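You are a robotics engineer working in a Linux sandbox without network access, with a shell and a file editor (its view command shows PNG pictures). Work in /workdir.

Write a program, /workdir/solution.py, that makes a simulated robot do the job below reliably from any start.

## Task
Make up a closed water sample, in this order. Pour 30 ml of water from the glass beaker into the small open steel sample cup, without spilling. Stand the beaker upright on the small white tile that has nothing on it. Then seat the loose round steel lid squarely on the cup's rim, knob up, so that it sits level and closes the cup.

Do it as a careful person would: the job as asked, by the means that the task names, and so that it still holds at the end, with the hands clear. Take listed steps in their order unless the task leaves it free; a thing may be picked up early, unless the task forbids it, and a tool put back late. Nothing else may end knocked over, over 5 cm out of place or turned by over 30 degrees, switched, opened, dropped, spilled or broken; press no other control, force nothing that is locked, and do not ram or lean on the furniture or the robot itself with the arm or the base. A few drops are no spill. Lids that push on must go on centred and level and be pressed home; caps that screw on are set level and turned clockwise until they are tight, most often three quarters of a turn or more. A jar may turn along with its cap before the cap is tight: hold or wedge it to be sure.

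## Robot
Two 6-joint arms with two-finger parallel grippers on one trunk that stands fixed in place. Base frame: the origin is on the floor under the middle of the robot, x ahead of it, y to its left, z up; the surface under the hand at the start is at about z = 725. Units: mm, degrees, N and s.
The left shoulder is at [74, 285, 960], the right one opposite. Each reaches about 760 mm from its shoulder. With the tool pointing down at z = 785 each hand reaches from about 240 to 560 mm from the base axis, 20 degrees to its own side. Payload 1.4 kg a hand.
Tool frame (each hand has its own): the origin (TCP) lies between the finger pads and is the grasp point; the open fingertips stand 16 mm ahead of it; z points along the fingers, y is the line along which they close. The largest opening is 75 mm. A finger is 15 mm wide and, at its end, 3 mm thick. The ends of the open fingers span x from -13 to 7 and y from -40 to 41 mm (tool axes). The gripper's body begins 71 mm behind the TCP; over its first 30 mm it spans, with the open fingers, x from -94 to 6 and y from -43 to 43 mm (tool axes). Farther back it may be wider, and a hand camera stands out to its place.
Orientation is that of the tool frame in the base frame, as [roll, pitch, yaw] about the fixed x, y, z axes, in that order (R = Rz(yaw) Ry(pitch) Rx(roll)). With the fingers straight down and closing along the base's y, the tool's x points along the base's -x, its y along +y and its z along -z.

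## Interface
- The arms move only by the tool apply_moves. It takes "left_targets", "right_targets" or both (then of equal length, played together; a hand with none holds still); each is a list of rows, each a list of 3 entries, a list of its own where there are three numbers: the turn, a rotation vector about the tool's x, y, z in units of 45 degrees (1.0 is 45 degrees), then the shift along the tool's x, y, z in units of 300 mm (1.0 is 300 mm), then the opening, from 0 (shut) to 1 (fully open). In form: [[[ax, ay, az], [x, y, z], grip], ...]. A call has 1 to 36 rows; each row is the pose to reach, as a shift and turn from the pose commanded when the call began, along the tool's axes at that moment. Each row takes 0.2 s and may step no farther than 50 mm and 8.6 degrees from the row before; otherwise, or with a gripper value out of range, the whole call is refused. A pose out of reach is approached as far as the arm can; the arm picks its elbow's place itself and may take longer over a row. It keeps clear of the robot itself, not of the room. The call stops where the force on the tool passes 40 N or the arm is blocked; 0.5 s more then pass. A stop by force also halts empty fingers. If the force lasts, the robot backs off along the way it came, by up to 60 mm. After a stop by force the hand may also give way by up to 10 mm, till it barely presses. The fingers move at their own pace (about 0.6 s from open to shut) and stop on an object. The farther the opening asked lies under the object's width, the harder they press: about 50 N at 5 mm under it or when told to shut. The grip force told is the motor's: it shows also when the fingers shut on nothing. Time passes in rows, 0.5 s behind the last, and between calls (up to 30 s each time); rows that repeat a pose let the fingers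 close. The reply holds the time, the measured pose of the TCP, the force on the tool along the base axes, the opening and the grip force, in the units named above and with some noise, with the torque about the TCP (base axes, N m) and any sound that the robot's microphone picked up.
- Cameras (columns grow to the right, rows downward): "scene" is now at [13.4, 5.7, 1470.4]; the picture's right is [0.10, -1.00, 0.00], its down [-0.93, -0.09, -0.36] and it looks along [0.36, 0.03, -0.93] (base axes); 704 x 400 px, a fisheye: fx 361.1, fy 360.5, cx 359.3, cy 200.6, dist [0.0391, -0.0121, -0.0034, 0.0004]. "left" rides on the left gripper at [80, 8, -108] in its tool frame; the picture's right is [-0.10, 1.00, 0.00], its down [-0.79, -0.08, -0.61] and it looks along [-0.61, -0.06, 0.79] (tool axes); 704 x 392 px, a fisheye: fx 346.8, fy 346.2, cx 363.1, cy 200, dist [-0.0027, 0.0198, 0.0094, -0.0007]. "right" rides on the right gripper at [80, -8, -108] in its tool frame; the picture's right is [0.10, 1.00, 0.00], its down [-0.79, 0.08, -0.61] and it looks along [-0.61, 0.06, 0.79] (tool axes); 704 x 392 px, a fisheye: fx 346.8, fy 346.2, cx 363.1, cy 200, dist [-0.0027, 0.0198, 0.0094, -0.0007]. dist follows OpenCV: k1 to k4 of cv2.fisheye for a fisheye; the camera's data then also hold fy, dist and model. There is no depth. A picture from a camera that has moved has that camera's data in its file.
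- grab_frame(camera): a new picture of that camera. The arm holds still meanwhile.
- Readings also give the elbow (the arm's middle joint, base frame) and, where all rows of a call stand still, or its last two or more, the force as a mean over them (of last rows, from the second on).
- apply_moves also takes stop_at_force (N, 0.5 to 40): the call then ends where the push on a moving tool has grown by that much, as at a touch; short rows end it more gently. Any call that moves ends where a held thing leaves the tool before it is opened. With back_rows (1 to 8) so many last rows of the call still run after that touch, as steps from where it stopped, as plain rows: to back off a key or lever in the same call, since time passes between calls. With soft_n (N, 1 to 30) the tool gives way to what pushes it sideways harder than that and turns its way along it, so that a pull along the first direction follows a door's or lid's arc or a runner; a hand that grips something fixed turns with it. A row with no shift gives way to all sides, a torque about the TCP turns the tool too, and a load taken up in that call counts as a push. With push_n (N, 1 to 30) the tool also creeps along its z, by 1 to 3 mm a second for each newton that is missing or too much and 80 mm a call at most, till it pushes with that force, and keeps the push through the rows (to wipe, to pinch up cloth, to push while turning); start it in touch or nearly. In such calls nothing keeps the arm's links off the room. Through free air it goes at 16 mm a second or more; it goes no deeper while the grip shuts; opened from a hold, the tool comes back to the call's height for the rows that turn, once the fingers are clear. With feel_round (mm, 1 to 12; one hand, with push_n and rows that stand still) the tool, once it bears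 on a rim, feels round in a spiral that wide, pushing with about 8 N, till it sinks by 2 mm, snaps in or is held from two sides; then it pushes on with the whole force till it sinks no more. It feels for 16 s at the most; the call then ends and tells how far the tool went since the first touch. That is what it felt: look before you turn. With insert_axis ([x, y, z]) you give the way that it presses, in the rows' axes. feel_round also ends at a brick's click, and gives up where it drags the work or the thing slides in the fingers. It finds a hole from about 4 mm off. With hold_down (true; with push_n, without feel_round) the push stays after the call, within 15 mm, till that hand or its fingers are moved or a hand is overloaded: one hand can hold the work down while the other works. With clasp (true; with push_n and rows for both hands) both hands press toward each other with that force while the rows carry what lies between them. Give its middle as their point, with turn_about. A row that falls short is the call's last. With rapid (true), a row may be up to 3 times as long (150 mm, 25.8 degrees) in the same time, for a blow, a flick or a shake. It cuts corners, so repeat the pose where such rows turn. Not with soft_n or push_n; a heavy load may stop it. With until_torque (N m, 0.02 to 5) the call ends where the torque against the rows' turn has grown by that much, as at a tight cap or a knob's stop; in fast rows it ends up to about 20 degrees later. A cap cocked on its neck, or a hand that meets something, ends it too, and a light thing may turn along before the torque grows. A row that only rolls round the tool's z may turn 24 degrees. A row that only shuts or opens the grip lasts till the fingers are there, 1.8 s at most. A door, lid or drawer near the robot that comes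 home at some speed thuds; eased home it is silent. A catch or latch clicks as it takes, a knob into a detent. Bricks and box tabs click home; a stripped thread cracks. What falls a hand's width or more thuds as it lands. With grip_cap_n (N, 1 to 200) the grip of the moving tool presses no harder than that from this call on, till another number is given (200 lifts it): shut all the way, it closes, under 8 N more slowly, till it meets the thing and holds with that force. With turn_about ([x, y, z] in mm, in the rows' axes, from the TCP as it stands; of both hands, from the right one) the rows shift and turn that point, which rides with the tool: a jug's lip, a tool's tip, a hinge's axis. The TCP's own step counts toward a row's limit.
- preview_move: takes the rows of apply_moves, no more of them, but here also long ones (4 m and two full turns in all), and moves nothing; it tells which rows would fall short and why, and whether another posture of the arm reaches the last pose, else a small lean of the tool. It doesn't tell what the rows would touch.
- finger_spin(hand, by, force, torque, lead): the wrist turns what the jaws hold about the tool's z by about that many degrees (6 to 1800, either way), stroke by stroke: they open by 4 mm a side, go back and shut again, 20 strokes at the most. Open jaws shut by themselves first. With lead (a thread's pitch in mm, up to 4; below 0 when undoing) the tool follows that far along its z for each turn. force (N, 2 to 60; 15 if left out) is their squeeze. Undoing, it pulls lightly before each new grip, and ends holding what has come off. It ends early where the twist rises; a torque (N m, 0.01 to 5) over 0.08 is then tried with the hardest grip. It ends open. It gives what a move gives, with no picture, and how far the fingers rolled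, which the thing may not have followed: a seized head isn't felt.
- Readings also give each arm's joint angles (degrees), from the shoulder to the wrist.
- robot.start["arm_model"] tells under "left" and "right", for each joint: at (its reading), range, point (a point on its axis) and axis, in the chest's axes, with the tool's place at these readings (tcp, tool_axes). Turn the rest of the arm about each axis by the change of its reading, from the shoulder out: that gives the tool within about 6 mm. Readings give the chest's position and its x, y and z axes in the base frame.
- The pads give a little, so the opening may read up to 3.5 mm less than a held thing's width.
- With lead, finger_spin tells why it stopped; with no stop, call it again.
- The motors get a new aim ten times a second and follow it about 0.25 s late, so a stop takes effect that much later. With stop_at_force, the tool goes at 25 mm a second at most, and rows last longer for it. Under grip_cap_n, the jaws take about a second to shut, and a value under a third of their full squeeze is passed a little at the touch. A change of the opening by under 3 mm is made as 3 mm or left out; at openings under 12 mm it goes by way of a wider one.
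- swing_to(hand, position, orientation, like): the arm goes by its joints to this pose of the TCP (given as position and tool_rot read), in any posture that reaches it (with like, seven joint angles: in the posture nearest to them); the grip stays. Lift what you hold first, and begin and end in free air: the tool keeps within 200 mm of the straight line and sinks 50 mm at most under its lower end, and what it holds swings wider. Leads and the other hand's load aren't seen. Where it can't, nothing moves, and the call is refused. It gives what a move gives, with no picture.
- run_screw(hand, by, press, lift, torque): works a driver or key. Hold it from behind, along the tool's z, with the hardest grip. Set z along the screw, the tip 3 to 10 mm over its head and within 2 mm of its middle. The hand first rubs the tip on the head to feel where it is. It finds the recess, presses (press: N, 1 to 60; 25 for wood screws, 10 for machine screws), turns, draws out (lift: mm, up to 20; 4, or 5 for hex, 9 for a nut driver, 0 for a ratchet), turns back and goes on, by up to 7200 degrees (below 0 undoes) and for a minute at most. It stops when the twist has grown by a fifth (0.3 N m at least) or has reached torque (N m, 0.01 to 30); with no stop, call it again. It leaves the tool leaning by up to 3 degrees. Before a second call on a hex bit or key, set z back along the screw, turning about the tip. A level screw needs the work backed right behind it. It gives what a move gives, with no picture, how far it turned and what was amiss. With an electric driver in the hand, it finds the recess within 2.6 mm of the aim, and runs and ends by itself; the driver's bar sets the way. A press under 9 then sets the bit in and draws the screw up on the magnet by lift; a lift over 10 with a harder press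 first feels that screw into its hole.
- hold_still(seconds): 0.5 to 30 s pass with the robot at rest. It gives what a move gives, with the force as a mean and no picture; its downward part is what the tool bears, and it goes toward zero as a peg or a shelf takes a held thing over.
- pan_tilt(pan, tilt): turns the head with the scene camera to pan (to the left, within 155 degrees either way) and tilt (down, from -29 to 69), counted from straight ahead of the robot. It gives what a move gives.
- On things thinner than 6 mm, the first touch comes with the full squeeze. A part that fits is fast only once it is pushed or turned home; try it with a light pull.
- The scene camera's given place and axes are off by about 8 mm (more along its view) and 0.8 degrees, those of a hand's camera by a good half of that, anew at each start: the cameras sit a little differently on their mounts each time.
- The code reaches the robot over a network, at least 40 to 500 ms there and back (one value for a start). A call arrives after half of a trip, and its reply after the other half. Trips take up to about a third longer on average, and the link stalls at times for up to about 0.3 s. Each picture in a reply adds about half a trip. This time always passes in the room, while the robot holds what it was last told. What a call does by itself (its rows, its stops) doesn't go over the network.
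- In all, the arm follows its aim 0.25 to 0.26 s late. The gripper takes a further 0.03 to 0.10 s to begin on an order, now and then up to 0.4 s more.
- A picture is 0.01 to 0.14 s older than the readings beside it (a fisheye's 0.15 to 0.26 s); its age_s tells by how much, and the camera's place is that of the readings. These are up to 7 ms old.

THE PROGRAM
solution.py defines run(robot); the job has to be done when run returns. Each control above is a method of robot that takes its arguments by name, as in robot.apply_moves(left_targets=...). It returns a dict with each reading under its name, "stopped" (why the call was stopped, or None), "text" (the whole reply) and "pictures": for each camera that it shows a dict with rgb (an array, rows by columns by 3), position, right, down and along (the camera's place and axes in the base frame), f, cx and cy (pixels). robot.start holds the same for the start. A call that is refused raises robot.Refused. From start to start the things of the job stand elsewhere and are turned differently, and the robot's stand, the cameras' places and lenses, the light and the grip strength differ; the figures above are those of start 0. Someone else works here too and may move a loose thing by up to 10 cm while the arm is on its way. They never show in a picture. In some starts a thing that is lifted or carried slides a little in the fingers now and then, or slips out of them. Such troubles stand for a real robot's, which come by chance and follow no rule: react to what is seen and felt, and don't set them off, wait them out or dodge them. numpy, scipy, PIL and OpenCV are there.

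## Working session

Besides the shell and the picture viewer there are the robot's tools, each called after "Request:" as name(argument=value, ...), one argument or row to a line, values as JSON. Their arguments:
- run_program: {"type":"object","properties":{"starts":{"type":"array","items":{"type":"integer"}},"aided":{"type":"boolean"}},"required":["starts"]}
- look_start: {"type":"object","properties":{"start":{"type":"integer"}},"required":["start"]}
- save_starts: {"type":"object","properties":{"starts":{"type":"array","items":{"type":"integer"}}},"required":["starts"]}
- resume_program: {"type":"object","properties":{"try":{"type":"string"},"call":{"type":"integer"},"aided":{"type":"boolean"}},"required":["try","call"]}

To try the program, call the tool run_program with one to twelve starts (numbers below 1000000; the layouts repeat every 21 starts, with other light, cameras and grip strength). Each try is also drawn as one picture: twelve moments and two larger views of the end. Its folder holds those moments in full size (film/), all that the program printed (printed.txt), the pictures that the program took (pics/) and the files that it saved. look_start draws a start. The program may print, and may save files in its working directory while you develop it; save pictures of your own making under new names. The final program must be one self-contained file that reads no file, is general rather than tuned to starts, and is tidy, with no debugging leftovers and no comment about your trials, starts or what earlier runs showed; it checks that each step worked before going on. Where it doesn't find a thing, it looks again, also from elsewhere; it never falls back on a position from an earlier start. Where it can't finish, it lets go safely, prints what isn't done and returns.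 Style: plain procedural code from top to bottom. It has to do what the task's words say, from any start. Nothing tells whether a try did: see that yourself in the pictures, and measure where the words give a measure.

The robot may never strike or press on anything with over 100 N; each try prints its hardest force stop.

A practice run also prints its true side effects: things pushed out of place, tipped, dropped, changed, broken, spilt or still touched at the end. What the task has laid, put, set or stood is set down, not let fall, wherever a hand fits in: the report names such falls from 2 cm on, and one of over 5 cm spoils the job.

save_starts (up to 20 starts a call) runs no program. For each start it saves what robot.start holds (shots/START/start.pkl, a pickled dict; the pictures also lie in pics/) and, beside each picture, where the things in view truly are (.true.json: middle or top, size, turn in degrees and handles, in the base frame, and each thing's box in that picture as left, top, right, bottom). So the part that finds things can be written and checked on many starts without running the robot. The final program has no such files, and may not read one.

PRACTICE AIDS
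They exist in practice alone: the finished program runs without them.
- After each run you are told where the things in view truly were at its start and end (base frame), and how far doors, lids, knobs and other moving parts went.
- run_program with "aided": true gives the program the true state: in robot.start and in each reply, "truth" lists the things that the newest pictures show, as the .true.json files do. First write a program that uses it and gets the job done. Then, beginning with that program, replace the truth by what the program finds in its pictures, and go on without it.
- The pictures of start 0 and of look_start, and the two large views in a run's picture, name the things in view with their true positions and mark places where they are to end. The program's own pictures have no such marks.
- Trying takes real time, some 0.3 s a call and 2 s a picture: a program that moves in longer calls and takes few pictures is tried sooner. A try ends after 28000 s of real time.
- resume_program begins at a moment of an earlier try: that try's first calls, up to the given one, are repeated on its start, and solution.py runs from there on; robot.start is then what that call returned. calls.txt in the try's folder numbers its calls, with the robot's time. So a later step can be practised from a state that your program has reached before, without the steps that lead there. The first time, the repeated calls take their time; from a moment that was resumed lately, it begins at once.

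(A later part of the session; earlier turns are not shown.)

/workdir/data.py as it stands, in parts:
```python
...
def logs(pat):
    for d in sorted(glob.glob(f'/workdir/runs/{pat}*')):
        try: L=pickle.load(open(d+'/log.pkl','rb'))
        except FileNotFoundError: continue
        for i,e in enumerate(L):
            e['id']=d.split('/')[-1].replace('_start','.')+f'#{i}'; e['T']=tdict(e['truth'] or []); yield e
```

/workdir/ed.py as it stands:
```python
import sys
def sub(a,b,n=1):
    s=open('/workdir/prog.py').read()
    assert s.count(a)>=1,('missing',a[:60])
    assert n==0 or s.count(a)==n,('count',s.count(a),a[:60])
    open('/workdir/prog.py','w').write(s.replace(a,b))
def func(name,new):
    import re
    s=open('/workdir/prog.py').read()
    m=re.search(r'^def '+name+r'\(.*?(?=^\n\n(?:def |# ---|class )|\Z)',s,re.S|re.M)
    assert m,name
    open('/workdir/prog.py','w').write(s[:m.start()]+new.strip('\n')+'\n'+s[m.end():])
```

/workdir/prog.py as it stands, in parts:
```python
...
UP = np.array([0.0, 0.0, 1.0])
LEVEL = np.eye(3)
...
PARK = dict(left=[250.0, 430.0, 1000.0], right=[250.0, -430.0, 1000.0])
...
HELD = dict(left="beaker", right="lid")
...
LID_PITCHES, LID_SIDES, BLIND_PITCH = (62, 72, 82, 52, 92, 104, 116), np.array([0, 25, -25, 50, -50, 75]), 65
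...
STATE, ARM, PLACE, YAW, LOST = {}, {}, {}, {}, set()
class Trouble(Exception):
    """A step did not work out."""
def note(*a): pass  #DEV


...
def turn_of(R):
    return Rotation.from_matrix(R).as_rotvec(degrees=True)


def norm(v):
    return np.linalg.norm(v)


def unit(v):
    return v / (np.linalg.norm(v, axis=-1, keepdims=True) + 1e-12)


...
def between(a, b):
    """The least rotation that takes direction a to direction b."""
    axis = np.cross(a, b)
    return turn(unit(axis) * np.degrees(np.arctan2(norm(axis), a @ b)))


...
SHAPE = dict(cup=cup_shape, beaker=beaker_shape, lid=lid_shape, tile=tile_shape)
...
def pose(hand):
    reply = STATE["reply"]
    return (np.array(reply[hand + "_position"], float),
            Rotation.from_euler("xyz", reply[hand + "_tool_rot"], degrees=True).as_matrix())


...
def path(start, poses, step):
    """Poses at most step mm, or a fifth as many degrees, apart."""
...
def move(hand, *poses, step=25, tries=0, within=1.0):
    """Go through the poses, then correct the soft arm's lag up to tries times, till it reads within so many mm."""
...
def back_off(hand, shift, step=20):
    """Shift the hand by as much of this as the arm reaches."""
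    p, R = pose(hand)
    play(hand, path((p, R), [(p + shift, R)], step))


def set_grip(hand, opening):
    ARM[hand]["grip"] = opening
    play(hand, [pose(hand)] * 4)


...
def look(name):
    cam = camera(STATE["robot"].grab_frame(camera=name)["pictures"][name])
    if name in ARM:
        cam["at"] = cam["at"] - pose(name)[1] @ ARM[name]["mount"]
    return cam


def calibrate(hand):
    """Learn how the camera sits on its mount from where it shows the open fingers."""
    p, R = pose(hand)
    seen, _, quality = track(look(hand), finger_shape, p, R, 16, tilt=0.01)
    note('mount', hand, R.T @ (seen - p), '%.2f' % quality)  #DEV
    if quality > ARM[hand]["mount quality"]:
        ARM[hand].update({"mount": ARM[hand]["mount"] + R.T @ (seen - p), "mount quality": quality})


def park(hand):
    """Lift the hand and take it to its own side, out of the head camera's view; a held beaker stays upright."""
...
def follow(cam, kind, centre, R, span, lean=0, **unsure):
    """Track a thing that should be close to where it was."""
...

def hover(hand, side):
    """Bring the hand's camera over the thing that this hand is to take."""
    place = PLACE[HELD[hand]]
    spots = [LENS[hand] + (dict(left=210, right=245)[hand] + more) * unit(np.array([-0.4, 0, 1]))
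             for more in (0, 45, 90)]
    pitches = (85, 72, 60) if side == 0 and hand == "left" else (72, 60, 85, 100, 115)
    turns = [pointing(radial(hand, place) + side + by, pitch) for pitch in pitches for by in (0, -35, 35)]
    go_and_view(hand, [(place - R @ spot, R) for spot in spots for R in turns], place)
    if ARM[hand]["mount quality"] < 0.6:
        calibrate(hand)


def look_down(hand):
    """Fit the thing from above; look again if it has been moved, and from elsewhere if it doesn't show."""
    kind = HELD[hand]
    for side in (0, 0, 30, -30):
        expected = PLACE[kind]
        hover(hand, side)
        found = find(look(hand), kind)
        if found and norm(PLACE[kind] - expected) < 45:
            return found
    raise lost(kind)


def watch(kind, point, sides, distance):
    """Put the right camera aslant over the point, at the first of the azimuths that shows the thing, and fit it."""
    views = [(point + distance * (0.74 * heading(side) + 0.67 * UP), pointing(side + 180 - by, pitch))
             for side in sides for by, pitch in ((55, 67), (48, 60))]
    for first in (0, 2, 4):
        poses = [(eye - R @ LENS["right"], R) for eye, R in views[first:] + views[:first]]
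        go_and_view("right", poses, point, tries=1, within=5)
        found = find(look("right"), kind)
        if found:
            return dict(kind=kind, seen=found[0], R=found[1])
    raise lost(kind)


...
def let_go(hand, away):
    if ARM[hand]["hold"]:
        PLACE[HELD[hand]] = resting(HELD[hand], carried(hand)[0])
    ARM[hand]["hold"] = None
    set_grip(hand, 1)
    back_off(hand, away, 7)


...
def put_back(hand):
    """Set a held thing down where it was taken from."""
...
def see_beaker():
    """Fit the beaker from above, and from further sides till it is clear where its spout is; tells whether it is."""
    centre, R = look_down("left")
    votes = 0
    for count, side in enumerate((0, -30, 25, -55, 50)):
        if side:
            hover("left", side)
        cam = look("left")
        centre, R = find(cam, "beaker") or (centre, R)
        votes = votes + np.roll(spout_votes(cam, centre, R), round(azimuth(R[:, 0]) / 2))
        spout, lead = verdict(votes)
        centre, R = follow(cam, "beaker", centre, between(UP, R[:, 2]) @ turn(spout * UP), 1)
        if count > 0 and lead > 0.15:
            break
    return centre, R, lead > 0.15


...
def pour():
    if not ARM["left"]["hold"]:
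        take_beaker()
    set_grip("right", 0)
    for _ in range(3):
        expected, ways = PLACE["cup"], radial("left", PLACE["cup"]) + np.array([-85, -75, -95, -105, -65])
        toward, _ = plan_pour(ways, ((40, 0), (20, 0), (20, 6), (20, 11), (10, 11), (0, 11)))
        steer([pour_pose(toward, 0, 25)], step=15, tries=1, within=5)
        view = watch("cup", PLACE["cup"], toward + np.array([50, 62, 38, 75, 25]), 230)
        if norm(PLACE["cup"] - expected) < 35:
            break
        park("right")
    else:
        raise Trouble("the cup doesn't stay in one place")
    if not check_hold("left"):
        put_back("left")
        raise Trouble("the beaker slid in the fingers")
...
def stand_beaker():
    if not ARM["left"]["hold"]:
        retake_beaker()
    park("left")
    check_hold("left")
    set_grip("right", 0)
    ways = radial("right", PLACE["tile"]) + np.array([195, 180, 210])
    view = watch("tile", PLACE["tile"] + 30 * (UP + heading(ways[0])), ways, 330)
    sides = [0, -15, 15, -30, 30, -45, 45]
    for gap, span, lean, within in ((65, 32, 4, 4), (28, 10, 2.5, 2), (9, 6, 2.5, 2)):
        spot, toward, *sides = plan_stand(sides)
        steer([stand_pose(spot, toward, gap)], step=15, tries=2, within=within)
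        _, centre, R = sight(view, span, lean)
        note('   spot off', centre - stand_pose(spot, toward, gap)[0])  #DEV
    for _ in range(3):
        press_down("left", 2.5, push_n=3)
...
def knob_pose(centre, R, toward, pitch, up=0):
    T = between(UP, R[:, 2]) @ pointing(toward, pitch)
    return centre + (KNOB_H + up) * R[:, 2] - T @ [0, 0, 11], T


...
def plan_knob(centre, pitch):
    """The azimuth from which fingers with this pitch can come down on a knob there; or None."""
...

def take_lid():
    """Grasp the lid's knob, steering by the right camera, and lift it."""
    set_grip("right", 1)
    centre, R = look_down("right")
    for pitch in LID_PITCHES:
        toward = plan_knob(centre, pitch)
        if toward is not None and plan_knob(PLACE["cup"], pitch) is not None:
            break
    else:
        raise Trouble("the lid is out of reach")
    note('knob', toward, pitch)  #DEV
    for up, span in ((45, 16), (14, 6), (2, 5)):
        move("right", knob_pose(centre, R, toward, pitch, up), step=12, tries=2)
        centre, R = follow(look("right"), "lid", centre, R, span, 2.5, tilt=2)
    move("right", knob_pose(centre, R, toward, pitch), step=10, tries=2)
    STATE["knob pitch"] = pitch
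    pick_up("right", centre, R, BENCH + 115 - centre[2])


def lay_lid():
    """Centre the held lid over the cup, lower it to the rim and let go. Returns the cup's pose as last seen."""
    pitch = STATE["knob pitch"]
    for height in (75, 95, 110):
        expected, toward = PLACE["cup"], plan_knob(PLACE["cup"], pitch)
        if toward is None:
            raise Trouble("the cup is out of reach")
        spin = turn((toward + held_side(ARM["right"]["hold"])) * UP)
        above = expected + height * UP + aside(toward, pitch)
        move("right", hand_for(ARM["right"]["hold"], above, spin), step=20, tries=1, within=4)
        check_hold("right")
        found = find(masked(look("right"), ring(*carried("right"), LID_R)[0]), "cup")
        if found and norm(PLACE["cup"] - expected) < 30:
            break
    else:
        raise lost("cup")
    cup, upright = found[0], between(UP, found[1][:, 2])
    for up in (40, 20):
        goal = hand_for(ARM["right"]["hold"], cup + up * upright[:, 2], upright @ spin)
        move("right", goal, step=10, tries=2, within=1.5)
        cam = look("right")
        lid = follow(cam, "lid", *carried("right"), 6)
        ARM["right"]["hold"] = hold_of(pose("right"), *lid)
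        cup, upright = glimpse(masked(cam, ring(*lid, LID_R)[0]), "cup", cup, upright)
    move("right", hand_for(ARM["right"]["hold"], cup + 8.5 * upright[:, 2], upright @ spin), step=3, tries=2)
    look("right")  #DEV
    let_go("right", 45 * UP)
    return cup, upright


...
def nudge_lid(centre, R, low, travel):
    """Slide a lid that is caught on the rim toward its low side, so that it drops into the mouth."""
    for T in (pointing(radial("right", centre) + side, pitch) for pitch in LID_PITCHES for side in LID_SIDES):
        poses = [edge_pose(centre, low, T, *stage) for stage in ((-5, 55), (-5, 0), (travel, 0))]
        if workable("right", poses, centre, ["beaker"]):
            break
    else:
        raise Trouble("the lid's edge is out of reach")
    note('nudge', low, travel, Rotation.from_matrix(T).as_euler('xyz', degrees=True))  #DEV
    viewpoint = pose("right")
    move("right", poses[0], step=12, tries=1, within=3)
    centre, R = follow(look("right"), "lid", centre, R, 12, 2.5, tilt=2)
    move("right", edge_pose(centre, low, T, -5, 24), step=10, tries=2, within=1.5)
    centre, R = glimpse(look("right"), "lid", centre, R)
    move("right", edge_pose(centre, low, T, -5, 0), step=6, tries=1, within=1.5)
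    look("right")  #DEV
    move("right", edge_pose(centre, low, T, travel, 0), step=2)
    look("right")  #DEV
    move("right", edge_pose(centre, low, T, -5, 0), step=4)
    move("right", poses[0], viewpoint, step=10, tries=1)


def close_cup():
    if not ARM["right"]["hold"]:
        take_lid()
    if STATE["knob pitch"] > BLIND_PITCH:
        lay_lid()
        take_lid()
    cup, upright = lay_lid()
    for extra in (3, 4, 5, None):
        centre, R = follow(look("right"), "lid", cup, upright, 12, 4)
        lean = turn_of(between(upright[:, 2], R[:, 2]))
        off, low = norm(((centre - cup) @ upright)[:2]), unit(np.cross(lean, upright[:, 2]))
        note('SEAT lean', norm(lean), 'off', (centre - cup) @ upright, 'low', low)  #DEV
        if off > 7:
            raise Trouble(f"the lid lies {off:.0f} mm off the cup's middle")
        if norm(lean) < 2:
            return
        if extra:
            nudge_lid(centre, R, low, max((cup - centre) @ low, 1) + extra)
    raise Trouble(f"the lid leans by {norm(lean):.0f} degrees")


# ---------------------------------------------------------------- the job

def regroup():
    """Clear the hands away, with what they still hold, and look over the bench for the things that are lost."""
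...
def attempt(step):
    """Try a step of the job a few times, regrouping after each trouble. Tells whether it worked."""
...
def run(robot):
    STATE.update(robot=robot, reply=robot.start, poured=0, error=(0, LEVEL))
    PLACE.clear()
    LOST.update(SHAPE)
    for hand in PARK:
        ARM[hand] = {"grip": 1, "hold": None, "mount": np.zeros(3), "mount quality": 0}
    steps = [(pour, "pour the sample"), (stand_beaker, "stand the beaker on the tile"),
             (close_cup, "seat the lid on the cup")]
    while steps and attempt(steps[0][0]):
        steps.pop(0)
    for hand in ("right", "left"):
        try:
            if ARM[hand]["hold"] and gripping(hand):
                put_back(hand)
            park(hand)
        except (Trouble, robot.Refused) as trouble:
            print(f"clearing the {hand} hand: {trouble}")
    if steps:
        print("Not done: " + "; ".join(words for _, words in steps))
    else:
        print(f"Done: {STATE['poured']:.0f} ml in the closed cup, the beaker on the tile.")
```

```bash
cd /workdir && python3 - <<'E'
from ed import *
sub('''def hover(hand, side):
    """Bring the hand's camera over the thing that this hand is to take."""
    place = PLACE[HELD[hand]]
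''','''def hover(hand, place, side):
    """Bring the hand's camera over the place, turned by side from the arm's own direction."""
''')
sub('''def look_down(hand):''','''def look_down(hand, kind):''')
sub('''    kind = HELD[hand]
    for side in (0, 0, 30, -30):''','''    for side in (0, 0, 30, -30):''')
sub('''        hover(hand, side)
''','''        hover(hand, expected, side)
''')
sub('look_down("left")','look_down("left", "beaker")')
sub('hover("left", side)','hover("left", PLACE["beaker"], side)')
sub('''def watch(kind, point, sides, distance):
    """Put the right camera aslant over the point, at the first of the azimuths that shows the thing, and fit it."""''',
'''def watch(kind, point, sides, distance, averted):
    """Put the right camera aslant over the point, at the first of the azimuths that shows the thing, and fit it.

    The fingers are averted from the point by that angle, out of the way of the view and of the left hand.
    """''')
sub('for by, pitch in ((55, 67), (48, 60))]','for by, pitch in ((averted, 67), (averted - 7, 60))]')
sub('np.array([50, 62, 38, 75, 25]), 230)','np.array([50, 62, 38, 75, 25]), 230, 55)')
sub('ways, 330)','ways, 330, 43)')
sub('''def take_lid():''','''def plan_grip(centre):
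    """The azimuth at which to take a knob there, and a pitch that also serves at the cup."""
    for pitch in LID_PITCHES:
        toward = plan_knob(centre, pitch)
        if toward is not None and plan_knob(PLACE["cup"], pitch) is not None:
            return toward, pitch
    raise Trouble("the lid or the cup is out of reach")


def inspect(kind, centre, R):
    """Fit the cup, or the lid on it, always from the same pose of the empty hand, so that the arm's errors cancel."""
    move("right", *[knob_pose(centre, LEVEL, *STATE["viewpoint"], up) for up in (70, 45)], step=12, tries=1)
    return follow(look("right"), kind, centre, R, 15, 4)


def see_level():
    """Learn from the open cup's rim how a level lid on it will look."""
    centre, R = look_down("right", "cup")
    STATE["viewpoint"] = plan_grip(PLACE["cup"])
    STATE["level"] = inspect("cup", centre, R)[1]
    note('viewpoint', *STATE["viewpoint"])  #DEV
    back_off("right", 45 * UP)


def take_lid():''')
sub('''    set_grip("right", 1)
    centre, R = look_down("right")
    for pitch in LID_PITCHES:
        toward = plan_knob(centre, pitch)
        if toward is not None and plan_knob(PLACE["cup"], pitch) is not None:
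            break
    else:
        raise Trouble("the lid is out of reach")
''','''    centre, R = look_down("right", "lid")
    toward, pitch = plan_grip(centre)
''')
sub('''lower it to the rim and let go. Returns the cup's pose as last seen."""''','''lower it to the rim and let go. Returns the cup's centre as last seen."""''')
sub('''    let_go("right", 45 * UP)
    return cup, upright
''','''    let_go("right", 45 * UP)
    return cup
''')
sub('''    viewpoint = pose("right")
''','')
sub('''    move("right", poses[0], viewpoint, step=10, tries=1)''','''    move("right", poses[0], step=10)''')
func('close_cup','''
def close_cup():
    if not ARM["right"]["hold"]:
        set_grip("right", 1)
        if STATE["level"] is None:
            see_level()
        take_lid()
    if STATE["knob pitch"] > BLIND_PITCH:
        lay_lid()
        take_lid()
    cup, level = lay_lid(), STATE["level"]
    for extra in (3, 4, 5, None):
        centre, R = inspect("lid", cup, level)
        lean = turn_of(between(level[:, 2], R[:, 2]))
        off, low = norm(((centre - cup) @ level)[:2]), unit(np.cross(lean, level[:, 2]))
        note('SEAT lean', norm(lean), 'off', (centre - cup) @ level, 'low', low)  #DEV
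        if off > 7:
            raise Trouble(f"the lid lies {off:.0f} mm off the cup's middle")
        if norm(lean) < 1.6:
            return
        if extra:
            nudge_lid(centre, R, low, max((cup - centre) @ low, 1) + extra)
    raise Trouble(f"the lid leans by {norm(lean):.0f} degrees")
''')
sub('poured=0, error=(0, LEVEL))','poured=0, error=(0, LEVEL), level=None)')
E
cat > exp_seat2.py <<'E'
import sys; sys.path.insert(0,'/workdir')
import wrap as W, prog
from prog import *
def main(robot):
    STATE.update(robot=robot, reply=robot.start, poured=0, error=(0, LEVEL), level=None)
    PLACE.clear(); LOST.update(SHAPE)
    for hand in PARK: ARM[hand] = {"grip": 1, "hold": None, "mount": np.zeros(3), "mount quality": 0}
    home=None
    for i in range(3):
        ok=attempt(close_cup)
        print(i, ok)
        home=home or ARM['right']['origin']
        if i==2: break
        if norm((home[0]-PLACE['cup'])[:2])>60:
            try:
                take_lid(); ARM['right']['origin']=home; put_back('right'); STATE['level']=None
            except Trouble as t: print('exp',t); break
        park('right')
W.MAIN=main
run=W.run
E
cp exp_seat2.py solution.py; python3 -c "import prog"
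```

```text
(no output)
```

Request:
run_program(
  starts=[42,0,15,36,27,48,17,20,12,7],
  aided=true,
)

```text
start 42: the program ran to its end; ended at 331 s after 276 calls; force stops 0; side effects: none; picture: runs/037_start42/film.png
truly, at the start (base frame, mm): lab beaker middle [336.0, 38.0, 772.0], turned 98.0 degrees; steel sample cup middle [375.0, -151.0, 746.0], turned -48.0 degrees; small white tile middle [549.0, -67.0, 728.0], turned -95.0 degrees; flat cup lid middle [308.0, -347.0, 737.0], turned -122.0 degrees; sixth sample cup rim top [375.0, -151.0, 766.0], turned -163.0 degrees; test tube middle [515.0, -463.0, 804.0], turned 161.0 degrees; watch glass middle [540.0, -310.0, 730.0], turned -90.0 degrees; test tube middle [516.0, -493.0, 804.0], turned 161.0 degrees; test tube middle [550.0, -491.0, 804.0], turned 147.0 degrees; test tube middle [518.0, -523.0, 804.0], turned 161.0 degrees; top drawer middle [451.0, -375.0, 616.0], slid to 0.0 (shut 0.0, open 455.0); test tube middle [556.0, -551.0, 804.0], turned 111.0 degrees; test tube rack middle [540.0, -540.0, 762.0], turned -87.0 degrees; test tube middle [525.0, -583.0, 804.0], turned 110.0 degrees
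truly, at the end (base frame, mm): lab beaker middle [336.0, 38.0, 772.0], turned 98.0 degrees; steel sample cup middle [370.0, -152.0, 746.0], turned -47.0 degrees; small white tile middle [549.0, -67.0, 728.0], turned -95.0 degrees; flat cup lid middle [371.0, -152.0, 776.0], turned 56.0 degrees; sixth sample cup rim top [370.0, -152.0, 766.0], turned -162.0 degrees; watch glass middle [540.0, -310.0, 730.0], turned -90.0 degrees; test tube middle [515.0, -463.0, 804.0], turned 161.0 degrees; lab balance tare button middle [716.0, -240.0, 786.0], slid to -0.0 (shut 0.0, open 2.0); test tube middle [516.0, -493.0, 804.0], turned 161.0 degrees; test tube middle [550.0, -491.0, 804.0], turned 147.0 degrees; test tube middle [518.0, -523.0, 804.0], turned 161.0 degrees; second drawer middle [451.0, -375.0, 490.0], slid to 0.0 (shut 0.0, open 455.0); test tube rack middle [540.0, -540.0, 762.0], turned -87.0 degrees; test tube middle [556.0, -551.0, 804.0], turned 111.0 degrees; napkin pack middle [619.0, 373.0, 776.0], turned -81.0 degrees
truly, parts that move: top drawer slides from 0 (shut) to 455 (open) mm: 0 at the start, 0 to 0 on the way, 0 at the end; lab balance tare button slides from 0 (shut) to 2 (open) mm: -0 at the start, -0 to -0 on the way, -0 at the end; second drawer slides from 0 (shut) to 455 (open) mm: 0 at the start, 0 to 0 on the way, 0 at the end; third drawer slides from 0 (shut) to 455 (open) mm: 0 at the start, 0 to 0 on the way, 0 at the end; centrifuge speed knob turns from 0 (shut) to 270 (open) degrees: 0 at the start, 0 to 0 on the way, 0 at the end
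0 True
close_cup: the lid isn't where it was
1 True
2 True
real 819 s

start 0: the program ran to its end; ended at 353 s after 257 calls; force stops 0; side effects: none; picture: runs/037_start0/film.png
truly, at the start (base frame, mm): lab beaker middle [336.0, 38.0, 772.0], turned 98.0 degrees; steel sample cup middle [375.0, -151.0, 746.0], turned -48.0 degrees; small white tile middle [549.0, -67.0, 728.0], turned -95.0 degrees; flat cup lid middle [308.0, -347.0, 737.0], turned -122.0 degrees; sixth sample cup rim top [375.0, -151.0, 766.0], turned -163.0 degrees; test tube middle [515.0, -463.0, 804.0], turned 161.0 degrees; watch glass middle [540.0, -310.0, 730.0], turned -90.0 degrees; test tube middle [516.0, -493.0, 804.0], turned 161.0 degrees; test tube middle [550.0, -491.0, 804.0], turned 147.0 degrees; test tube middle [518.0, -523.0, 804.0], turned 161.0 degrees; test tube middle [556.0, -551.0, 804.0], turned 111.0 degrees
truly, at the end (base frame, mm): lab beaker middle [336.0, 38.0, 772.0], turned 98.0 degrees; steel sample cup middle [367.0, -156.0, 746.0], turned -49.0 degrees; small white tile middle [549.0, -67.0, 728.0], turned -95.0 degrees; flat cup lid middle [367.0, -155.0, 776.0], turned 66.0 degrees; sixth sample cup rim top [367.0, -156.0, 766.0], turned -164.0 degrees; watch glass middle [540.0, -310.0, 730.0], turned -90.0 degrees; top drawer middle [451.0, -375.0, 616.0], slid to 0.0 (shut 0.0, open 455.0); test tube middle [515.0, -463.0, 804.0], turned 161.0 degrees; lab balance tare button middle [716.0, -240.0, 786.0], slid to -0.0 (shut 0.0, open 2.0); test tube middle [516.0, -493.0, 804.0], turned 161.0 degrees; test tube middle [550.0, -491.0, 804.0], turned 147.0 degrees; test tube middle [518.0, -523.0, 804.0],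 turned 161.0 degrees; second drawer middle [451.0, -375.0, 490.0], slid to 0.0 (shut 0.0, open 455.0); test tube rack middle [540.0, -540.0, 762.0], turned -87.0 degrees; test tube middle [556.0, -551.0, 804.0], turned 111.0 degrees; napkin pack middle [619.0, 373.0, 776.0], turned -81.0 degrees
truly, parts that move: top drawer slides from 0 (shut) to 455 (open) mm: 0 at the start, 0 to 0 on the way, 0 at the end; lab balance tare button slides from 0 (shut) to 2 (open) mm: -0 at the start, -0 to -0 on the way, -0 at the end; second drawer slides from 0 (shut) to 455 (open) mm: 0 at the start, 0 to 0 on the way, 0 at the end
0 True
1 True
2 True
real 855 s

start 15: the program ran to its end; ended at 1160 s after 1276 calls; force stops 0; side effects: none; picture: runs/037_start15/film.png
truly, at the start (base frame, mm): lab beaker middle [343.0, 171.0, 772.0], turned 158.0 degrees; steel sample cup middle [241.0, -90.0, 746.0], turned 66.0 degrees; small white tile middle [463.0, -61.0, 728.0], turned -90.0 degrees; flat cup lid middle [206.0, -237.0, 737.0], turned 76.0 degrees; sixth sample cup rim top [241.0, -90.0, 766.0], turned -49.0 degrees; watch glass middle [490.0, -310.0, 730.0], turned -90.0 degrees; test tube middle [465.0, -462.0, 804.0], turned 161.0 degrees; test tube middle [466.0, -493.0, 804.0], turned 161.0 degrees; test tube middle [500.0, -491.0, 804.0], turned 147.0 degrees; test tube middle [468.0, -523.0, 804.0], turned 161.0 degrees
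truly, at the end (base frame, mm): lab beaker middle [343.0, 171.0, 772.0], turned 158.0 degrees; steel sample cup middle [221.0, -84.0, 746.0], turned 67.0 degrees; small white tile middle [463.0, -61.0, 728.0], turned -90.0 degrees; flat cup lid middle [221.0, -83.0, 778.0], turned 43.0 degrees; sixth sample cup rim top [221.0, -84.0, 766.0], turned -48.0 degrees; watch glass middle [490.0, -310.0, 730.0], turned -90.0 degrees; napkin pack middle [569.0, 373.0, 776.0], turned -81.0 degrees
truly, parts that move: lab balance tare button slides from 0 (shut) to 2 (open) mm: -0 at the start, -0 to -0 on the way, -0 at the end
close_cup: the lid leans by 2 degrees
0 True
close_cup: the lid lies 7 mm off the cup's middle
1 True
close_cup: the lid leans by 2 degrees
close_cup: the lid lies 8 mm off the cup's middle
close_cup: the lid lies 11 mm off the cup's middle
2 True
real 2797 s

start 36: the program ran to its end; ended at 475 s after 367 calls; force stops 0; side effects: none; picture: runs/037_start36/film.png
truly, at the start (base frame, mm): lab beaker middle [343.0, 171.0, 772.0], turned 158.0 degrees; steel sample cup middle [241.0, -90.0, 746.0], turned 66.0 degrees; small white tile middle [463.0, -61.0, 728.0], turned -90.0 degrees; flat cup lid middle [206.0, -237.0, 737.0], turned 76.0 degrees; sixth sample cup rim top [241.0, -90.0, 766.0], turned -49.0 degrees; watch glass middle [490.0, -310.0, 730.0], turned -90.0 degrees; test tube middle [465.0, -462.0, 804.0], turned 161.0 degrees; test tube middle [466.0, -493.0, 804.0], turned 161.0 degrees; test tube middle [500.0, -491.0, 804.0], turned 147.0 degrees; lab balance tare button middle [666.0, -240.0, 786.0], slid to -0.0 (shut 0.0, open 2.0); test tube middle [468.0, -523.0, 804.0], turned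 161.0 degrees; test tube middle [506.0, -551.0, 804.0], turned 111.0 degrees; test tube rack middle [490.0, -540.0, 762.0], turned -87.0 degrees; test tube middle [475.0, -583.0, 804.0], turned 110.0 degrees
truly, at the end (base frame, mm): lab beaker middle [343.0, 171.0, 772.0], turned 158.0 degrees; steel sample cup middle [235.0, -97.0, 746.0], turned 63.0 degrees; small white tile middle [463.0, -61.0, 728.0], turned -90.0 degrees; flat cup lid middle [236.0, -97.0, 776.0], turned 175.0 degrees; sixth sample cup rim top [235.0, -97.0, 766.0], turned -52.0 degrees; watch glass middle [490.0, -310.0, 730.0], turned -90.0 degrees; napkin pack middle [569.0, 373.0, 776.0], turned -81.0 degrees; test tube middle [465.0, -462.0, 804.0], turned 161.0 degrees
truly, parts that move: lab balance tare button slides from 0 (shut) to 2 (open) mm: -0 at the start, -0 to -0 on the way, -0 at the end
0 True
1 True
2 True
real 1049 s

start 27: the program ran to its end; ended at 341 s after 275 calls; force stops 0; side effects: none; picture: runs/037_start27/film.png
truly, at the start (base frame, mm): lab beaker middle [427.0, 213.0, 772.0], turned 130.0 degrees; steel sample cup middle [416.0, 17.0, 746.0], turned -43.0 degrees; small white tile middle [554.0, -133.0, 728.0], turned -87.0 degrees; flat cup lid middle [338.0, -290.0, 737.0], turned -159.0 degrees; sixth sample cup rim top [416.0, 17.0, 766.0], turned -158.0 degrees; watch glass middle [540.0, -310.0, 730.0], turned -90.0 degrees; test tube middle [515.0, -463.0, 804.0], turned 161.0 degrees; test tube middle [516.0, -493.0, 804.0], turned 161.0 degrees; test tube middle [550.0, -491.0, 804.0], turned 147.0 degrees; test tube middle [518.0, -523.0, 804.0], turned 161.0 degrees; top drawer middle [451.0,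 -375.0, 616.0], slid to 0.0 (shut 0.0, open 455.0); napkin pack middle [619.0, 373.0, 776.0], turned -81.0 degrees; lab balance tare button middle [716.0, -240.0, 786.0], slid to -0.0 (shut 0.0, open 2.0); test tube middle [556.0, -551.0, 804.0], turned 111.0 degrees; test tube rack middle [540.0, -540.0, 762.0], turned -87.0 degrees; test tube middle [525.0, -583.0, 804.0], turned 110.0 degrees
truly, at the end (base frame, mm): lab beaker middle [427.0, 213.0, 772.0], turned 130.0 degrees; steel sample cup middle [407.0, 9.0, 746.0], turned -43.0 degrees; small white tile middle [554.0, -133.0, 728.0], turned -87.0 degrees; flat cup lid middle [407.0, 9.0, 776.0], turned -149.0 degrees; sixth sample cup rim top [407.0, 9.0, 766.0], turned -158.0 degrees; watch glass middle [540.0, -310.0, 730.0], turned -90.0 degrees; lab balance tare button middle [716.0, -240.0, 786.0], slid to -0.0 (shut 0.0, open 2.0); napkin pack middle [619.0, 373.0, 776.0], turned -81.0 degrees
truly, parts that move: top drawer slides from 0 (shut) to 455 (open) mm: 0 at the start, 0 to 0 on the way, 0 at the end; lab balance tare button slides from 0 (shut) to 2 (open) mm: -0 at the start, -0 to -0 on the way, -0 at the end; second drawer slides from 0 (shut) to 455 (open) mm: 0 at the start, 0 to 0 on the way, 0 at the end; third drawer slides from 0 (shut) to 455 (open) mm: 0 at the start, 0 to 0 on the way, 0 at the end
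close_cup: the lid isn't where it was
0 True
1 True
2 True
real 841 s

start 48: the program ran to its end; ended at 304 s after 250 calls; force stops 0; side effects: none; picture: runs/037_start48/film.png
truly, at the start (base frame, mm): lab beaker middle [427.0, 213.0, 772.0], turned 130.0 degrees; steel sample cup middle [416.0, 17.0, 746.0], turned -43.0 degrees; small white tile middle [554.0, -133.0, 728.0], turned -87.0 degrees; flat cup lid middle [338.0, -290.0, 737.0], turned -159.0 degrees; sixth sample cup rim top [416.0, 17.0, 766.0], turned -158.0 degrees; watch glass middle [540.0, -310.0, 730.0], turned -90.0 degrees; test tube middle [515.0, -463.0, 804.0], turned 161.0 degrees; test tube middle [516.0, -493.0, 804.0], turned 161.0 degrees; test tube middle [550.0, -491.0, 804.0], turned 147.0 degrees
truly, at the end (base frame, mm): lab beaker middle [427.0, 213.0, 772.0], turned 130.0 degrees; steel sample cup middle [407.0, 8.0, 746.0], turned -41.0 degrees; small white tile middle [554.0, -133.0, 728.0], turned -87.0 degrees; flat cup lid middle [407.0, 7.0, 776.0], turned -25.0 degrees; sixth sample cup rim top [407.0, 8.0, 766.0], turned -156.0 degrees; watch glass middle [540.0, -310.0, 730.0], turned -90.0 degrees; lab balance tare button middle [716.0, -240.0, 786.0], slid to -0.0 (shut 0.0, open 2.0); napkin pack middle [619.0, 373.0, 776.0], turned -81.0 degrees
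truly, parts that move: lab balance tare button slides from 0 (shut) to 2 (open) mm: -0 at the start, -0 to -0 on the way, -0 at the end; second drawer slides from 0 (shut) to 455 (open) mm: 0 at the start, 0 to 0 on the way, 0 at the end
0 True
1 True
2 True
real 757 s

start 17: the program ran to its end; ended at 336 s after 284 calls; force stops 0; side effects: none; picture: runs/037_start17/film.png
truly, at the start (base frame, mm): lab beaker middle [438.0, 251.0, 772.0], turned 153.0 degrees; steel sample cup middle [352.0, 78.0, 746.0], turned -31.0 degrees; small white tile middle [638.0, -41.0, 728.0], turned 83.0 degrees; flat cup lid middle [528.0, -245.0, 737.0], turned 156.0 degrees; sixth sample cup rim top [352.0, 78.0, 766.0], turned -146.0 degrees; watch glass middle [640.0, -210.0, 730.0], turned -90.0 degrees; test tube middle [615.0, -363.0, 804.0], turned 161.0 degrees; test tube middle [616.0, -393.0, 804.0], turned 161.0 degrees
truly, at the end (base frame, mm): lab beaker middle [438.0, 251.0, 772.0], turned 153.0 degrees; steel sample cup middle [342.0, 70.0, 746.0], turned -32.0 degrees; small white tile middle [638.0, -41.0, 728.0], turned 83.0 degrees; flat cup lid middle [341.0, 71.0, 776.0], turned -58.0 degrees; sixth sample cup rim top [342.0, 70.0, 766.0], turned -147.0 degrees; watch glass middle [640.0, -210.0, 730.0], turned -90.0 degrees
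truly, parts that move: top drawer slides from 0 (shut) to 455 (open) mm: 0 at the start, 0 to 0 on the way, 0 at the end; second drawer slides from 0 (shut) to 455 (open) mm: 0 at the start, 0 to 0 on the way, 0 at the end; lab balance tare button slides from 0 (shut) to 2 (open) mm: -0 at the start, -0 to -0 on the way, -0 at the end; centrifuge speed knob turns from 0 (shut) to 270 (open) degrees: 0 at the start, 0 to 0 on the way, 0 at the end
0 True
1 True
2 True
real 792 s

start 20: the program ran to its end; ended at 452 s after 276 calls; force stops 0; side effects: none; picture: runs/037_start20/film.png
truly, at the start (base frame, mm): lab beaker middle [392.0, 169.0, 772.0], turned 28.0 degrees; steel sample cup middle [351.0, 65.0, 746.0], turned -15.0 degrees; small white tile middle [573.0, -59.0, 728.0], turned -101.0 degrees; flat cup lid middle [342.0, -251.0, 737.0], turned 44.0 degrees; sixth sample cup rim top [351.0, 65.0, 766.0], turned -130.0 degrees; watch glass middle [590.0, -310.0, 730.0], turned -90.0 degrees; test tube middle [565.0, -463.0, 804.0], turned 161.0 degrees
truly, at the end (base frame, mm): lab beaker middle [392.0, 169.0, 772.0], turned 28.0 degrees; steel sample cup middle [349.0, 60.0, 746.0], turned -16.0 degrees; small white tile middle [573.0, -59.0, 728.0], turned -101.0 degrees; flat cup lid middle [348.0, 60.0, 776.0], turned 176.0 degrees; sixth sample cup rim top [349.0, 60.0, 766.0], turned -131.0 degrees
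truly, parts that move: top drawer slides from 0 (shut) to 455 (open) mm: 0 at the start, 0 to 0 on the way, 0 at the end; second drawer slides from 0 (shut) to 455 (open) mm: 0 at the start, 0 to 0 on the way, 0 at the end; lab balance tare button slides from 0 (shut) to 2 (open) mm: -0 at the start, -0 to -0 on the way, -0 at the end
0 True
close_cup: the lid isn't where it was
1 True
2 True
real 951 s

start 12: the program ran to its end; ended at 366 s after 261 calls; force stops 0; side effects: none; picture: runs/037_start12/film.png
truly, at the start (base frame, mm): lab beaker middle [650.0, 163.0, 772.0], turned 151.0 degrees; steel sample cup middle [387.0, 9.0, 746.0], turned 91.0 degrees; small white tile middle [672.0, -80.0, 728.0], turned -103.0 degrees; flat cup lid middle [420.0, -239.0, 737.0], turned -17.0 degrees; sixth sample cup rim top [387.0, 9.0, 766.0], turned -24.0 degrees; test tube middle [665.0, -413.0, 804.0], turned 161.0 degrees; watch glass middle [690.0, -260.0, 730.0], turned -90.0 degrees; test tube middle [666.0, -443.0, 804.0], turned 161.0 degrees
truly, at the end (base frame, mm): lab beaker middle [650.0, 163.0, 772.0], turned 151.0 degrees; steel sample cup middle [376.0, 1.0, 746.0], turned 89.0 degrees; small white tile middle [672.0, -80.0, 728.0], turned -103.0 degrees; flat cup lid middle [376.0, 2.0, 776.0], turned 105.0 degrees; sixth sample cup rim top [376.0, 1.0, 766.0], turned -26.0 degrees; watch glass middle [690.0, -260.0, 730.0], turned -90.0 degrees
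truly, parts that move: top drawer slides from 0 (shut) to 455 (open) mm: 0 at the start, 0 to 0 on the way, 0 at the end; second drawer slides from 0 (shut) to 455 (open) mm: 0 at the start, 0 to 0 on the way, 0 at the end; third drawer slides from 0 (shut) to 455 (open) mm: 0 at the start, 0 to 0 on the way, 0 at the end
0 True
close_cup: the lid isn't where it was
1 True
2 True
real 819 s

start 7: the program ran to its end; ended at 432 s after 269 calls; force stops 0; side effects: none; picture: runs/037_start7/film.png
truly, at the start (base frame, mm): lab beaker middle [395.0, 176.0, 772.0], turned -106.0 degrees; steel sample cup middle [353.0, -41.0, 746.0], turned 48.0 degrees; small white tile middle [673.0, 45.0, 728.0], turned -11.0 degrees; flat cup lid middle [435.0, -291.0, 737.0], turned -172.0 degrees; sixth sample cup rim top [353.0, -41.0, 766.0], turned -67.0 degrees
truly, at the end (base frame, mm): lab beaker middle [395.0, 176.0, 772.0], turned -106.0 degrees; steel sample cup middle [344.0, -45.0, 746.0], turned 51.0 degrees; small white tile middle [673.0, 45.0, 728.0], turned -11.0 degrees; flat cup lid middle [343.0, -46.0, 776.0], turned -54.0 degrees; sixth sample cup rim top [344.0, -45.0, 766.0], turned -64.0 degrees; watch glass middle [640.0, -310.0, 730.0], turned -90.0 degrees; top drawer middle [551.0, -375.0, 616.0], slid to 0.0 (shut 0.0, open 455.0)
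truly, parts that move: top drawer slides from 0 (shut) to 455 (open) mm: 0 at the start, 0 to 0 on the way, 0 at the end; second drawer slides from 0 (shut) to 455 (open) mm: 0 at the start, 0 to 0 on the way, 0 at the end; lab balance tare button slides from 0 (shut) to 2 (open) mm: -0 at the start, -0 to -0 on the way, -0 at the end
0 True
1 True
close_cup: the lid isn't where it was
2 True
real 914 s
```

```bash
cd /workdir && cat > t_lid2.py <<'E'
import numpy as np, data,sys
np.set_printoptions(precision=1,suppress=True,linewidth=170)
for pat in sys.argv[1:]:
  run=None
  for e in data.logs(pat):
    T=e['T']; r=e['id'].split('#')[0]
    if r!=run: print('==',r); run=r
    for n in e['notes']:
        if n[0]=='viewpoint':
            f=[m for m in e['notes'] if m[0]=='  follow'][0]
            print('  ref #%s'%e['id'].split('#')[1],np.round(n[1:]),f[3][:2],f[4])
        if n[0]=='SEAT lean':
            d=np.array(T['lid']['centre'])-T['cup']['centre']-[0,0,30]
            print('    #%s true %d,%d,%d/%d cup %s lean %.1f off %s low %s'%(e['id'].split('#')[1],*d,T['lid']['tilt'],T['cup']['centre'][:2],n[1],n[3],n[5][:2]))
        if n[0]=='TROUBLE': print('    TROUBLE',n[1])
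E
python3 t_lid2.py 037
```

```text
== 037.0
  ref #7 [27. 62.] [ 4.3 -4.9] 0.76
    #18 true 1,0,0/0 cup [375.0, -151.0] lean 0.4 off [ 1.9  1.9 -1.2] low [0.9 0.5]
  ref #25 [27. 62.] [ 4.4 -4.8] 0.76
    #36 true 0,-1,0/0 cup [372.0, -153.0] lean 0.3 off [ 0.9  2.7 -1. ] low [0.7 0.7]
  ref #43 [27. 62.] [ 4.2 -5.1] 0.77
    #54 true 0,-1,2/3 cup [367.0, -156.0] lean 3.3 off [1.6 1.8 0.5] low [-0.1  1. ]
    #59 true 0,1,0/0 cup [367.0, -156.0] lean 0.6 off [ 1.4  3.  -1.2] low [ 1.  -0.2]
== 037.12
  ref #4 [43. 62.] [-2.   0.8] 0.84
    #15 true -1,-1,0/0 cup [387.0, 9.0] lean 0.5 off [-0.5 -1.4  1. ] low [-0.8 -0.6]
  ref #22 [43. 62.] [-2.1  0.7] 0.86
    TROUBLE the lid isn't where it was
    #38 true 0,0,0/0 cup [381.0, 4.0] lean 0.3 off [ 1.4 -1.   0.8] low [-0.5 -0.9]
  ref #45 [44. 62.] [-1.9  0.8] 0.86
    #56 true 0,1,0/0 cup [376.0, 1.0] lean 0.3 off [ 0.7 -0.5  1.1] low [-0.9 -0.5]
== 037.15
  ref #6 [52. 92.] [5.8 0.7] 0.58
    #27 true -1,0,0/0 cup [240.0, -92.0] lean 2.4 off [-0.3  0.2 -2.3] low [0. 1.]
    #32 true -1,0,0/0 cup [240.0, -92.0] lean 2.5 off [ 0.2  0.1 -2.4] low [0.1 1. ]
    #37 true -1,1,0/0 cup [240.0, -89.0] lean 2.0 off [ 1.3  3.6 -2.3] low [0.1 1. ]
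    #42 true 0,2,0/0 cup [239.0, -88.0] lean 2.1 off [ 1.   5.9 -2.7] low [0. 1.]
    TROUBLE the lid leans by 2 degrees
    #65 true 0,2,2/4 cup [239.0, -88.0] lean 1.4 off [-0.2  2.5  6.3] low [ 0.4 -0.9]
    #86 true 0,0,0/0 cup [236.0, -90.0] lean 2.8 off [-1.7 -1.9 -1.8] low [0.2 1. ]
    #91 true 0,1,0/0 cup [237.0, -88.0] lean 2.4 off [ 0.1  1.3 -0.8] low [0.1 1. ]
    #96 true 0,1,0/0 cup [237.0, -86.0] lean 2.2 off [ 0.9  4.5 -0.8] low [0.1 1. ]
    #101 true 0,1,0/0 cup [237.0, -83.0] lean 2.1 off [ 1.8  7.2 -1.3] low [0.1 1. ]
    TROUBLE the lid lies 7 mm off the cup's middle
    #124 true 0,1,1/3 cup [231.0, -86.0] lean 1.1 off [-0.7  0.4  4.3] low [-0.9 -0.4]
    #145 true 3,4,2/5 cup [230.0, -87.0] lean 2.5 off [-0.8  1.5  7.4] low [-0.8 -0.6]
    #150 true 1,1,0/0 cup [229.0, -88.0] lean 2.4 off [-5.4 -2.3  4.7] low [0.2 1. ]
    #155 true 0,1,0/0 cup [230.0, -83.0] lean 2.5 off [-2.8  2.2  5.4] low [0.1 1. ]
    #160 true 0,2,0/0 cup [230.0, -82.0] lean 2.0 off [-2.5  4.3  4.7] low [0.1 1. ]
    TROUBLE the lid leans by 2 degrees
    #183 true 3,6,2/5 cup [229.0, -82.0] lean 3.1 off [ 0.5  2.6 10.7] low [-0.8 -0.7]
    #188 true 2,5,2/5 cup [227.0, -84.0] lean 2.5 off [-3.5  0.4 10.7] low [-0.5 -0.8]
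    #193 true 0,0,0/0 cup [227.0, -85.0] lean 2.1 off [-5.7 -5.3  8.4] low [0.1 1. ]
    TROUBLE the lid lies 8 mm off the cup's middle
    #216 true 1,7,2/5 cup [220.0, -82.0] lean 2.8 off [-7.6  7.3 10.5] low [-0.6 -0.8]
    TROUBLE the lid lies 11 mm off the cup's middle
    #239 true 0,4,2/5 cup [222.0, -83.0] lean 2.3 off [-0.8  1.  10.9] low [-0.4 -0.9]
    #244 true 0,1,2/4 cup [221.0, -84.0] lean 1.0 off [-4.1 -3.6  9.4] low [ 0.7 -0.7]
== 037.17
  ref #4 [54. 62.] [ 4.1 -1. ] 0.84
    #15 true 4,2,2/4 cup [352.0, 78.0] lean 4.3 off [2.1 1.7 0.9] low [-0.9 -0.4]
    #20 true 0,0,0/0 cup [350.0, 77.0] lean 0.4 off [-3.3 -0.8 -0.5] low [-1.  -0.2]
  ref #27 [55. 62.] [ 3.9 -0.7] 0.83
    #38 true 0,-1,0/0 cup [346.0, 74.0] lean 0.7 off [-2.1  2.  -0.3] low [-0.9 -0.4]
  ref #45 [55. 62.] [ 4.1 -0.8] 0.83
    #56 true 0,-2,2/4 cup [342.0, 69.0] lean 4.2 off [-1.3  0.4  1.6] low [-0.3  0.9]
    #61 true 0,-1,2/3 cup [342.0, 69.0] lean 3.3 off [0.7 1.5 1.7] low [-0.4  0.9]
    #66 true -1,1,0/0 cup [342.0, 70.0] lean 0.6 off [0.2 4.8 0.4] low [-0.9 -0.3]
== 037.20
  ref #4 [51. 62.] [ 0.6 -1.3] 0.85
    #15 true -1,-1,2/3 cup [351.0, 65.0] lean 3.2 off [-0.9 -1.5  3.6] low [0.7 0.7]
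    #20 true 0,1,0/0 cup [353.0, 67.0] lean 0.1 off [2.2 2.5 2.1] low [-1.   0.2]
  ref #27 [51. 62.] [ 0.7 -1.3] 0.86
    TROUBLE the lid isn't where it was
    #43 true 1,0,0/0 cup [350.0, 64.0] lean 0.2 off [ 2.  -1.5  1.4] low [-1.   0.1]
  ref #50 [51. 62.] [ 0.6 -1.2] 0.85
    #61 true -1,0,0/0 cup [349.0, 60.0] lean 0.2 off [-0.   0.3  1.1] low [-0.4 -0.9]
== 037.27
  ref #4 [42. 62.] [ 2. -3.] 0.87
    TROUBLE the lid isn't where it was
    #20 true -1,-1,0/0 cup [416.0, 17.0] lean 0.2 off [ 2.1 -1.1  0.5] low [ 0.4 -0.9]
  ref #27 [43. 62.] [ 1.8 -2.7] 0.87
    #38 true -1,0,0/0 cup [412.0, 13.0] lean 0.3 off [1.7 0.2 0.8] low [ 0.4 -0.9]
  ref #45 [43. 62.] [ 1.9 -2.8] 0.87
    #56 true -1,-2,2/3 cup [407.0, 9.0] lean 3.0 off [ 2.2 -1.8  1.7] low [0.4 0.9]
    #61 true 0,0,0/0 cup [407.0, 9.0] lean 0.2 off [ 3.6 -0.1  0.2] low [-0.6 -0.8]
== 037.36
  ref #6 [53. 92.] [3.3 1.2] 0.52
    #27 true 0,-1,0/0 cup [241.0, -90.0] lean 0.7 off [-1.4 -1.  -1.4] low [-0.1  1. ]
    #48 true 1,0,0/0 cup [238.0, -93.0] lean 0.6 off [-1.   0.3  2.7] low [-0.  1.]
    #69 true 1,0,0/0 cup [235.0, -97.0] lean 0.8 off [-0.4  1.2  1.5] low [-0.3  1. ]
== 037.42
  ref #4 [28. 62.] [ 4.4 -3.6] 0.74
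    #15 true 0,0,0/0 cup [375.0, -151.0] lean 0.2 off [ 0.9  3.  -0.8] low [-0.3  0.9]
  ref #22 [28. 62.] [ 4.6 -3.9] 0.81
    TROUBLE the lid isn't where it was
    #38 true 0,1,0/0 cup [372.0, -151.0] lean 0.2 off [ 1.5  4.7 -1.8] low [1.  0.1]
  ref #45 [28. 62.] [ 4.5 -3.9] 0.78
    #56 true -1,0,2/3 cup [370.0, -152.0] lean 3.4 off [-0.2  3.   0.3] low [0.9 0.5]
    #61 true 1,0,0/0 cup [370.0, -152.0] lean 0.3 off [ 2.3  3.4 -0.7] low [ 1.  -0.1]
== 037.48
  ref #4 [43. 62.] [ 2. -3.] 0.88
    #15 true 1,0,0/0 cup [416.0, 17.0] lean 0.2 off [ 2.7  0.7 -0.2] low [-0.9 -0.4]
  ref #22 [43. 62.] [ 1.9 -3.1] 0.87
    #33 true -1,0,0/0 cup [412.0, 14.0] lean 0.1 off [ 1.4 -0.3 -0.1] low [-0.2 -1. ]
  ref #40 [43. 62.] [ 1.7 -2.9] 0.89
    #51 true -1,1,1/3 cup [407.0, 8.0] lean 3.2 off [ 1.9 -0.2  1.1] low [ 0.6 -0.8]
    #56 true 0,-1,0/0 cup [407.0, 8.0] lean 0.5 off [ 2.  -1.2 -1.2] low [-0.5 -0.9]
== 037.7
  ref #4 [41. 62.] [-1.   1.9] 0.88
    #15 true -1,-1,2/3 cup [353.0, -41.0] lean 3.0 off [-2.5 -0.7  2.7] low [0.7 0.7]
    #20 true 0,0,0/0 cup [353.0, -41.0] lean 0.4 off [-0.1 -0.6  0.9] low [-0.7 -0.7]
  ref #27 [41. 62.] [-0.8  1.8] 0.90
    #38 true -1,0,0/0 cup [349.0, -44.0] lean 0.2 off [-0.8 -0.4  1.2] low [-0.7 -0.7]
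  ref #45 [41. 62.] [-0.9  1.8] 0.89
    TROUBLE the lid isn't where it was
    #61 true -1,-1,0/0 cup [344.0, -45.0] lean 0.3 off [-2.1 -0.2  0.6] low [-0.8 -0.6]
```

```bash
cd /workdir && python3 sheet.py 037_start15 "i in (5,6,12,13,14,15,16,22,23,24,25,27)" 3 0.85; sed -n '/^#5 /,/^#28 /p' runs/037_start15/notes.txt | grep -v "move right" | cut -c1-150
```

```text
#5 call 16 t=22.5 right look_down | 
find cup [230.8 -82.6 773.2] [3.6 3.  0. ] 0.92
#6 call 35 t=32.5 right inspect | 
  follow cup [227.4 -82.6 767.2] [5.8 0.7 0. ] 0.58
viewpoint 51.8 92
#7 call 40 t=38.0 right look_down | 
find lid [ 197.8 -229.1  729.7] [ 1.4 -0.1  0. ] 0.94
knob 27.2 116
#8 call 58 t=44.7 right take_lid | 
  follow lid [ 195.7 -233.1  729.1] [-0.9 -0.3  0. ] 0.90
#9 call 62 t=48.2 right take_lid | 
  follow lid [ 195.3 -233.6  728.6] [-0.7 -0.9  0. ] 0.90
#10 call 64 t=49.5 right take_lid | 
  follow lid [ 194.9 -234.2  728.7] [-0.4 -1.1  0. ] 0.93
#11 call 69 t=56.3 right check_hold | lid=[205,-237,848]/0/75
  follow lid [ 195.7 -234.4  839.6] [ 0.2 -0.6  0. ] 0.70
hold [-8.  -0.1 23.2] [-0.3 -0.2 -0.5] [0.9 0.3 0. ] 10.4 True
#12 call 73 t=60.0 right check_hold | lid=[285,-117,850]/2/100
  follow lid [ 273.  -115.9  840.9] [-0.9 -1.2  0. ] 0.62
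hold [-8.1 -0.3 23.4] [-0.1 -0.2  0.2] [-1.3 -0.8  0. ] 10.4 True
#13 call 74 t=60.0 right lay_lid | 
find cup [235.6 -83.1 766.5] [1.1 0.5 0. ] 0.94
#14 call 78 t=66.8 right lay_lid | lid=[249,-87,812]/2/100
  follow lid [235.1 -85.1 805.2] [1.3 1.5 0. ] 0.68
  glimpse cup [-6.9 -4.6  4.4] 0.08
#15 call 82 t=69.7 right lay_lid | lid=[250,-86,792]/1/100
  follow lid [235.4 -83.7 784.9] [1.  0.7 0. ] 0.65
  glimpse cup [-8.6 -3.2  0.7] 0.29
#16 call 85 t=72.2 right lay_lid | lid=[250,-86,781]/1/100
#17 call 91 t=80.4 right look_down | lid=[249,-87,778]/6/99
find lid [237.1 -77.1 775. ] [ 7.4 -3.7  0. ] 0.91
knob 51.5 82
#18 call 107 t=87.1 right take_lid | 
  follow lid [236.7 -77.8 774. ] [ 7.  -3.7  0. ] 0.92
#19 call 111 t=90.7 right take_lid | 
  follow lid [238.3 -79.  774. ] [ 7.1 -4.1  0. ] 0.90
#20 call 114 t=92.7 right take_lid | 
  follow lid [237.3 -79.9 773.5] [ 7.  -3.8  0. ] 0.89
#21 call 119 t=98.6 right check_hold | cup=[240,-92,746]/0/66 lid=[248,-88,844]/6/99
  follow lid [238.  -81.7 840. ] [ 6.9 -3.7  0. ] 0.76
hold [ 1.6 -0.8 25.5] [ 0.1 -1.2 -0.2] [-0.1  0.2  0. ] 10.4 True
#22 call 123 t=101.2 right check_hold | lid=[252,-92,847]/5/99
  follow lid [242.  -88.1 841.2] [-0.1 -0.1  0. ] 0.77
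hold [ 1.8 -0.5 25.3] [ 0.2  0.3 -0.2] [ 0.  -0.2  0. ] 10.4 True
#23 call 124 t=101.2 right lay_lid | 
find cup [227.5 -81.6 770.2] [4.1 3.4 0. ] 0.67
#24 call 127 t=107.1 right lay_lid | lid=[243,-91,814]/1/98
  follow lid [230.4 -85.3 809.2] [3.7 3.3 0. ] 0.77
  glimpse cup [-1.8 -1.7 -0.1] 0.62
#25 call 129 t=108.5 right lay_lid | lid=[240,-91,796]/1/98
  follow lid [227.1 -84.7 790.8] [4.  3.4 0. ] 0.77
  glimpse cup [-0.8 -2.2  1.5] 0.45
#26 call 133 t=111.8 right lay_lid | lid=[238,-92,784]/1/98
#27 call 138 t=119.1 right inspect | lid=[239,-92,776]/0/97
  follow lid [224.6 -85.1 769.3] [3.4 0.7 0. ] 0.92
SEAT lean 2.4 off [-0.3  0.2 -2.3] low [0.  1.  0.1]
nudge [0.  1.  0.1] 4 [180.   28.  -77.4]
#28 call 143 t=126.5 right nudge_lid | 
```

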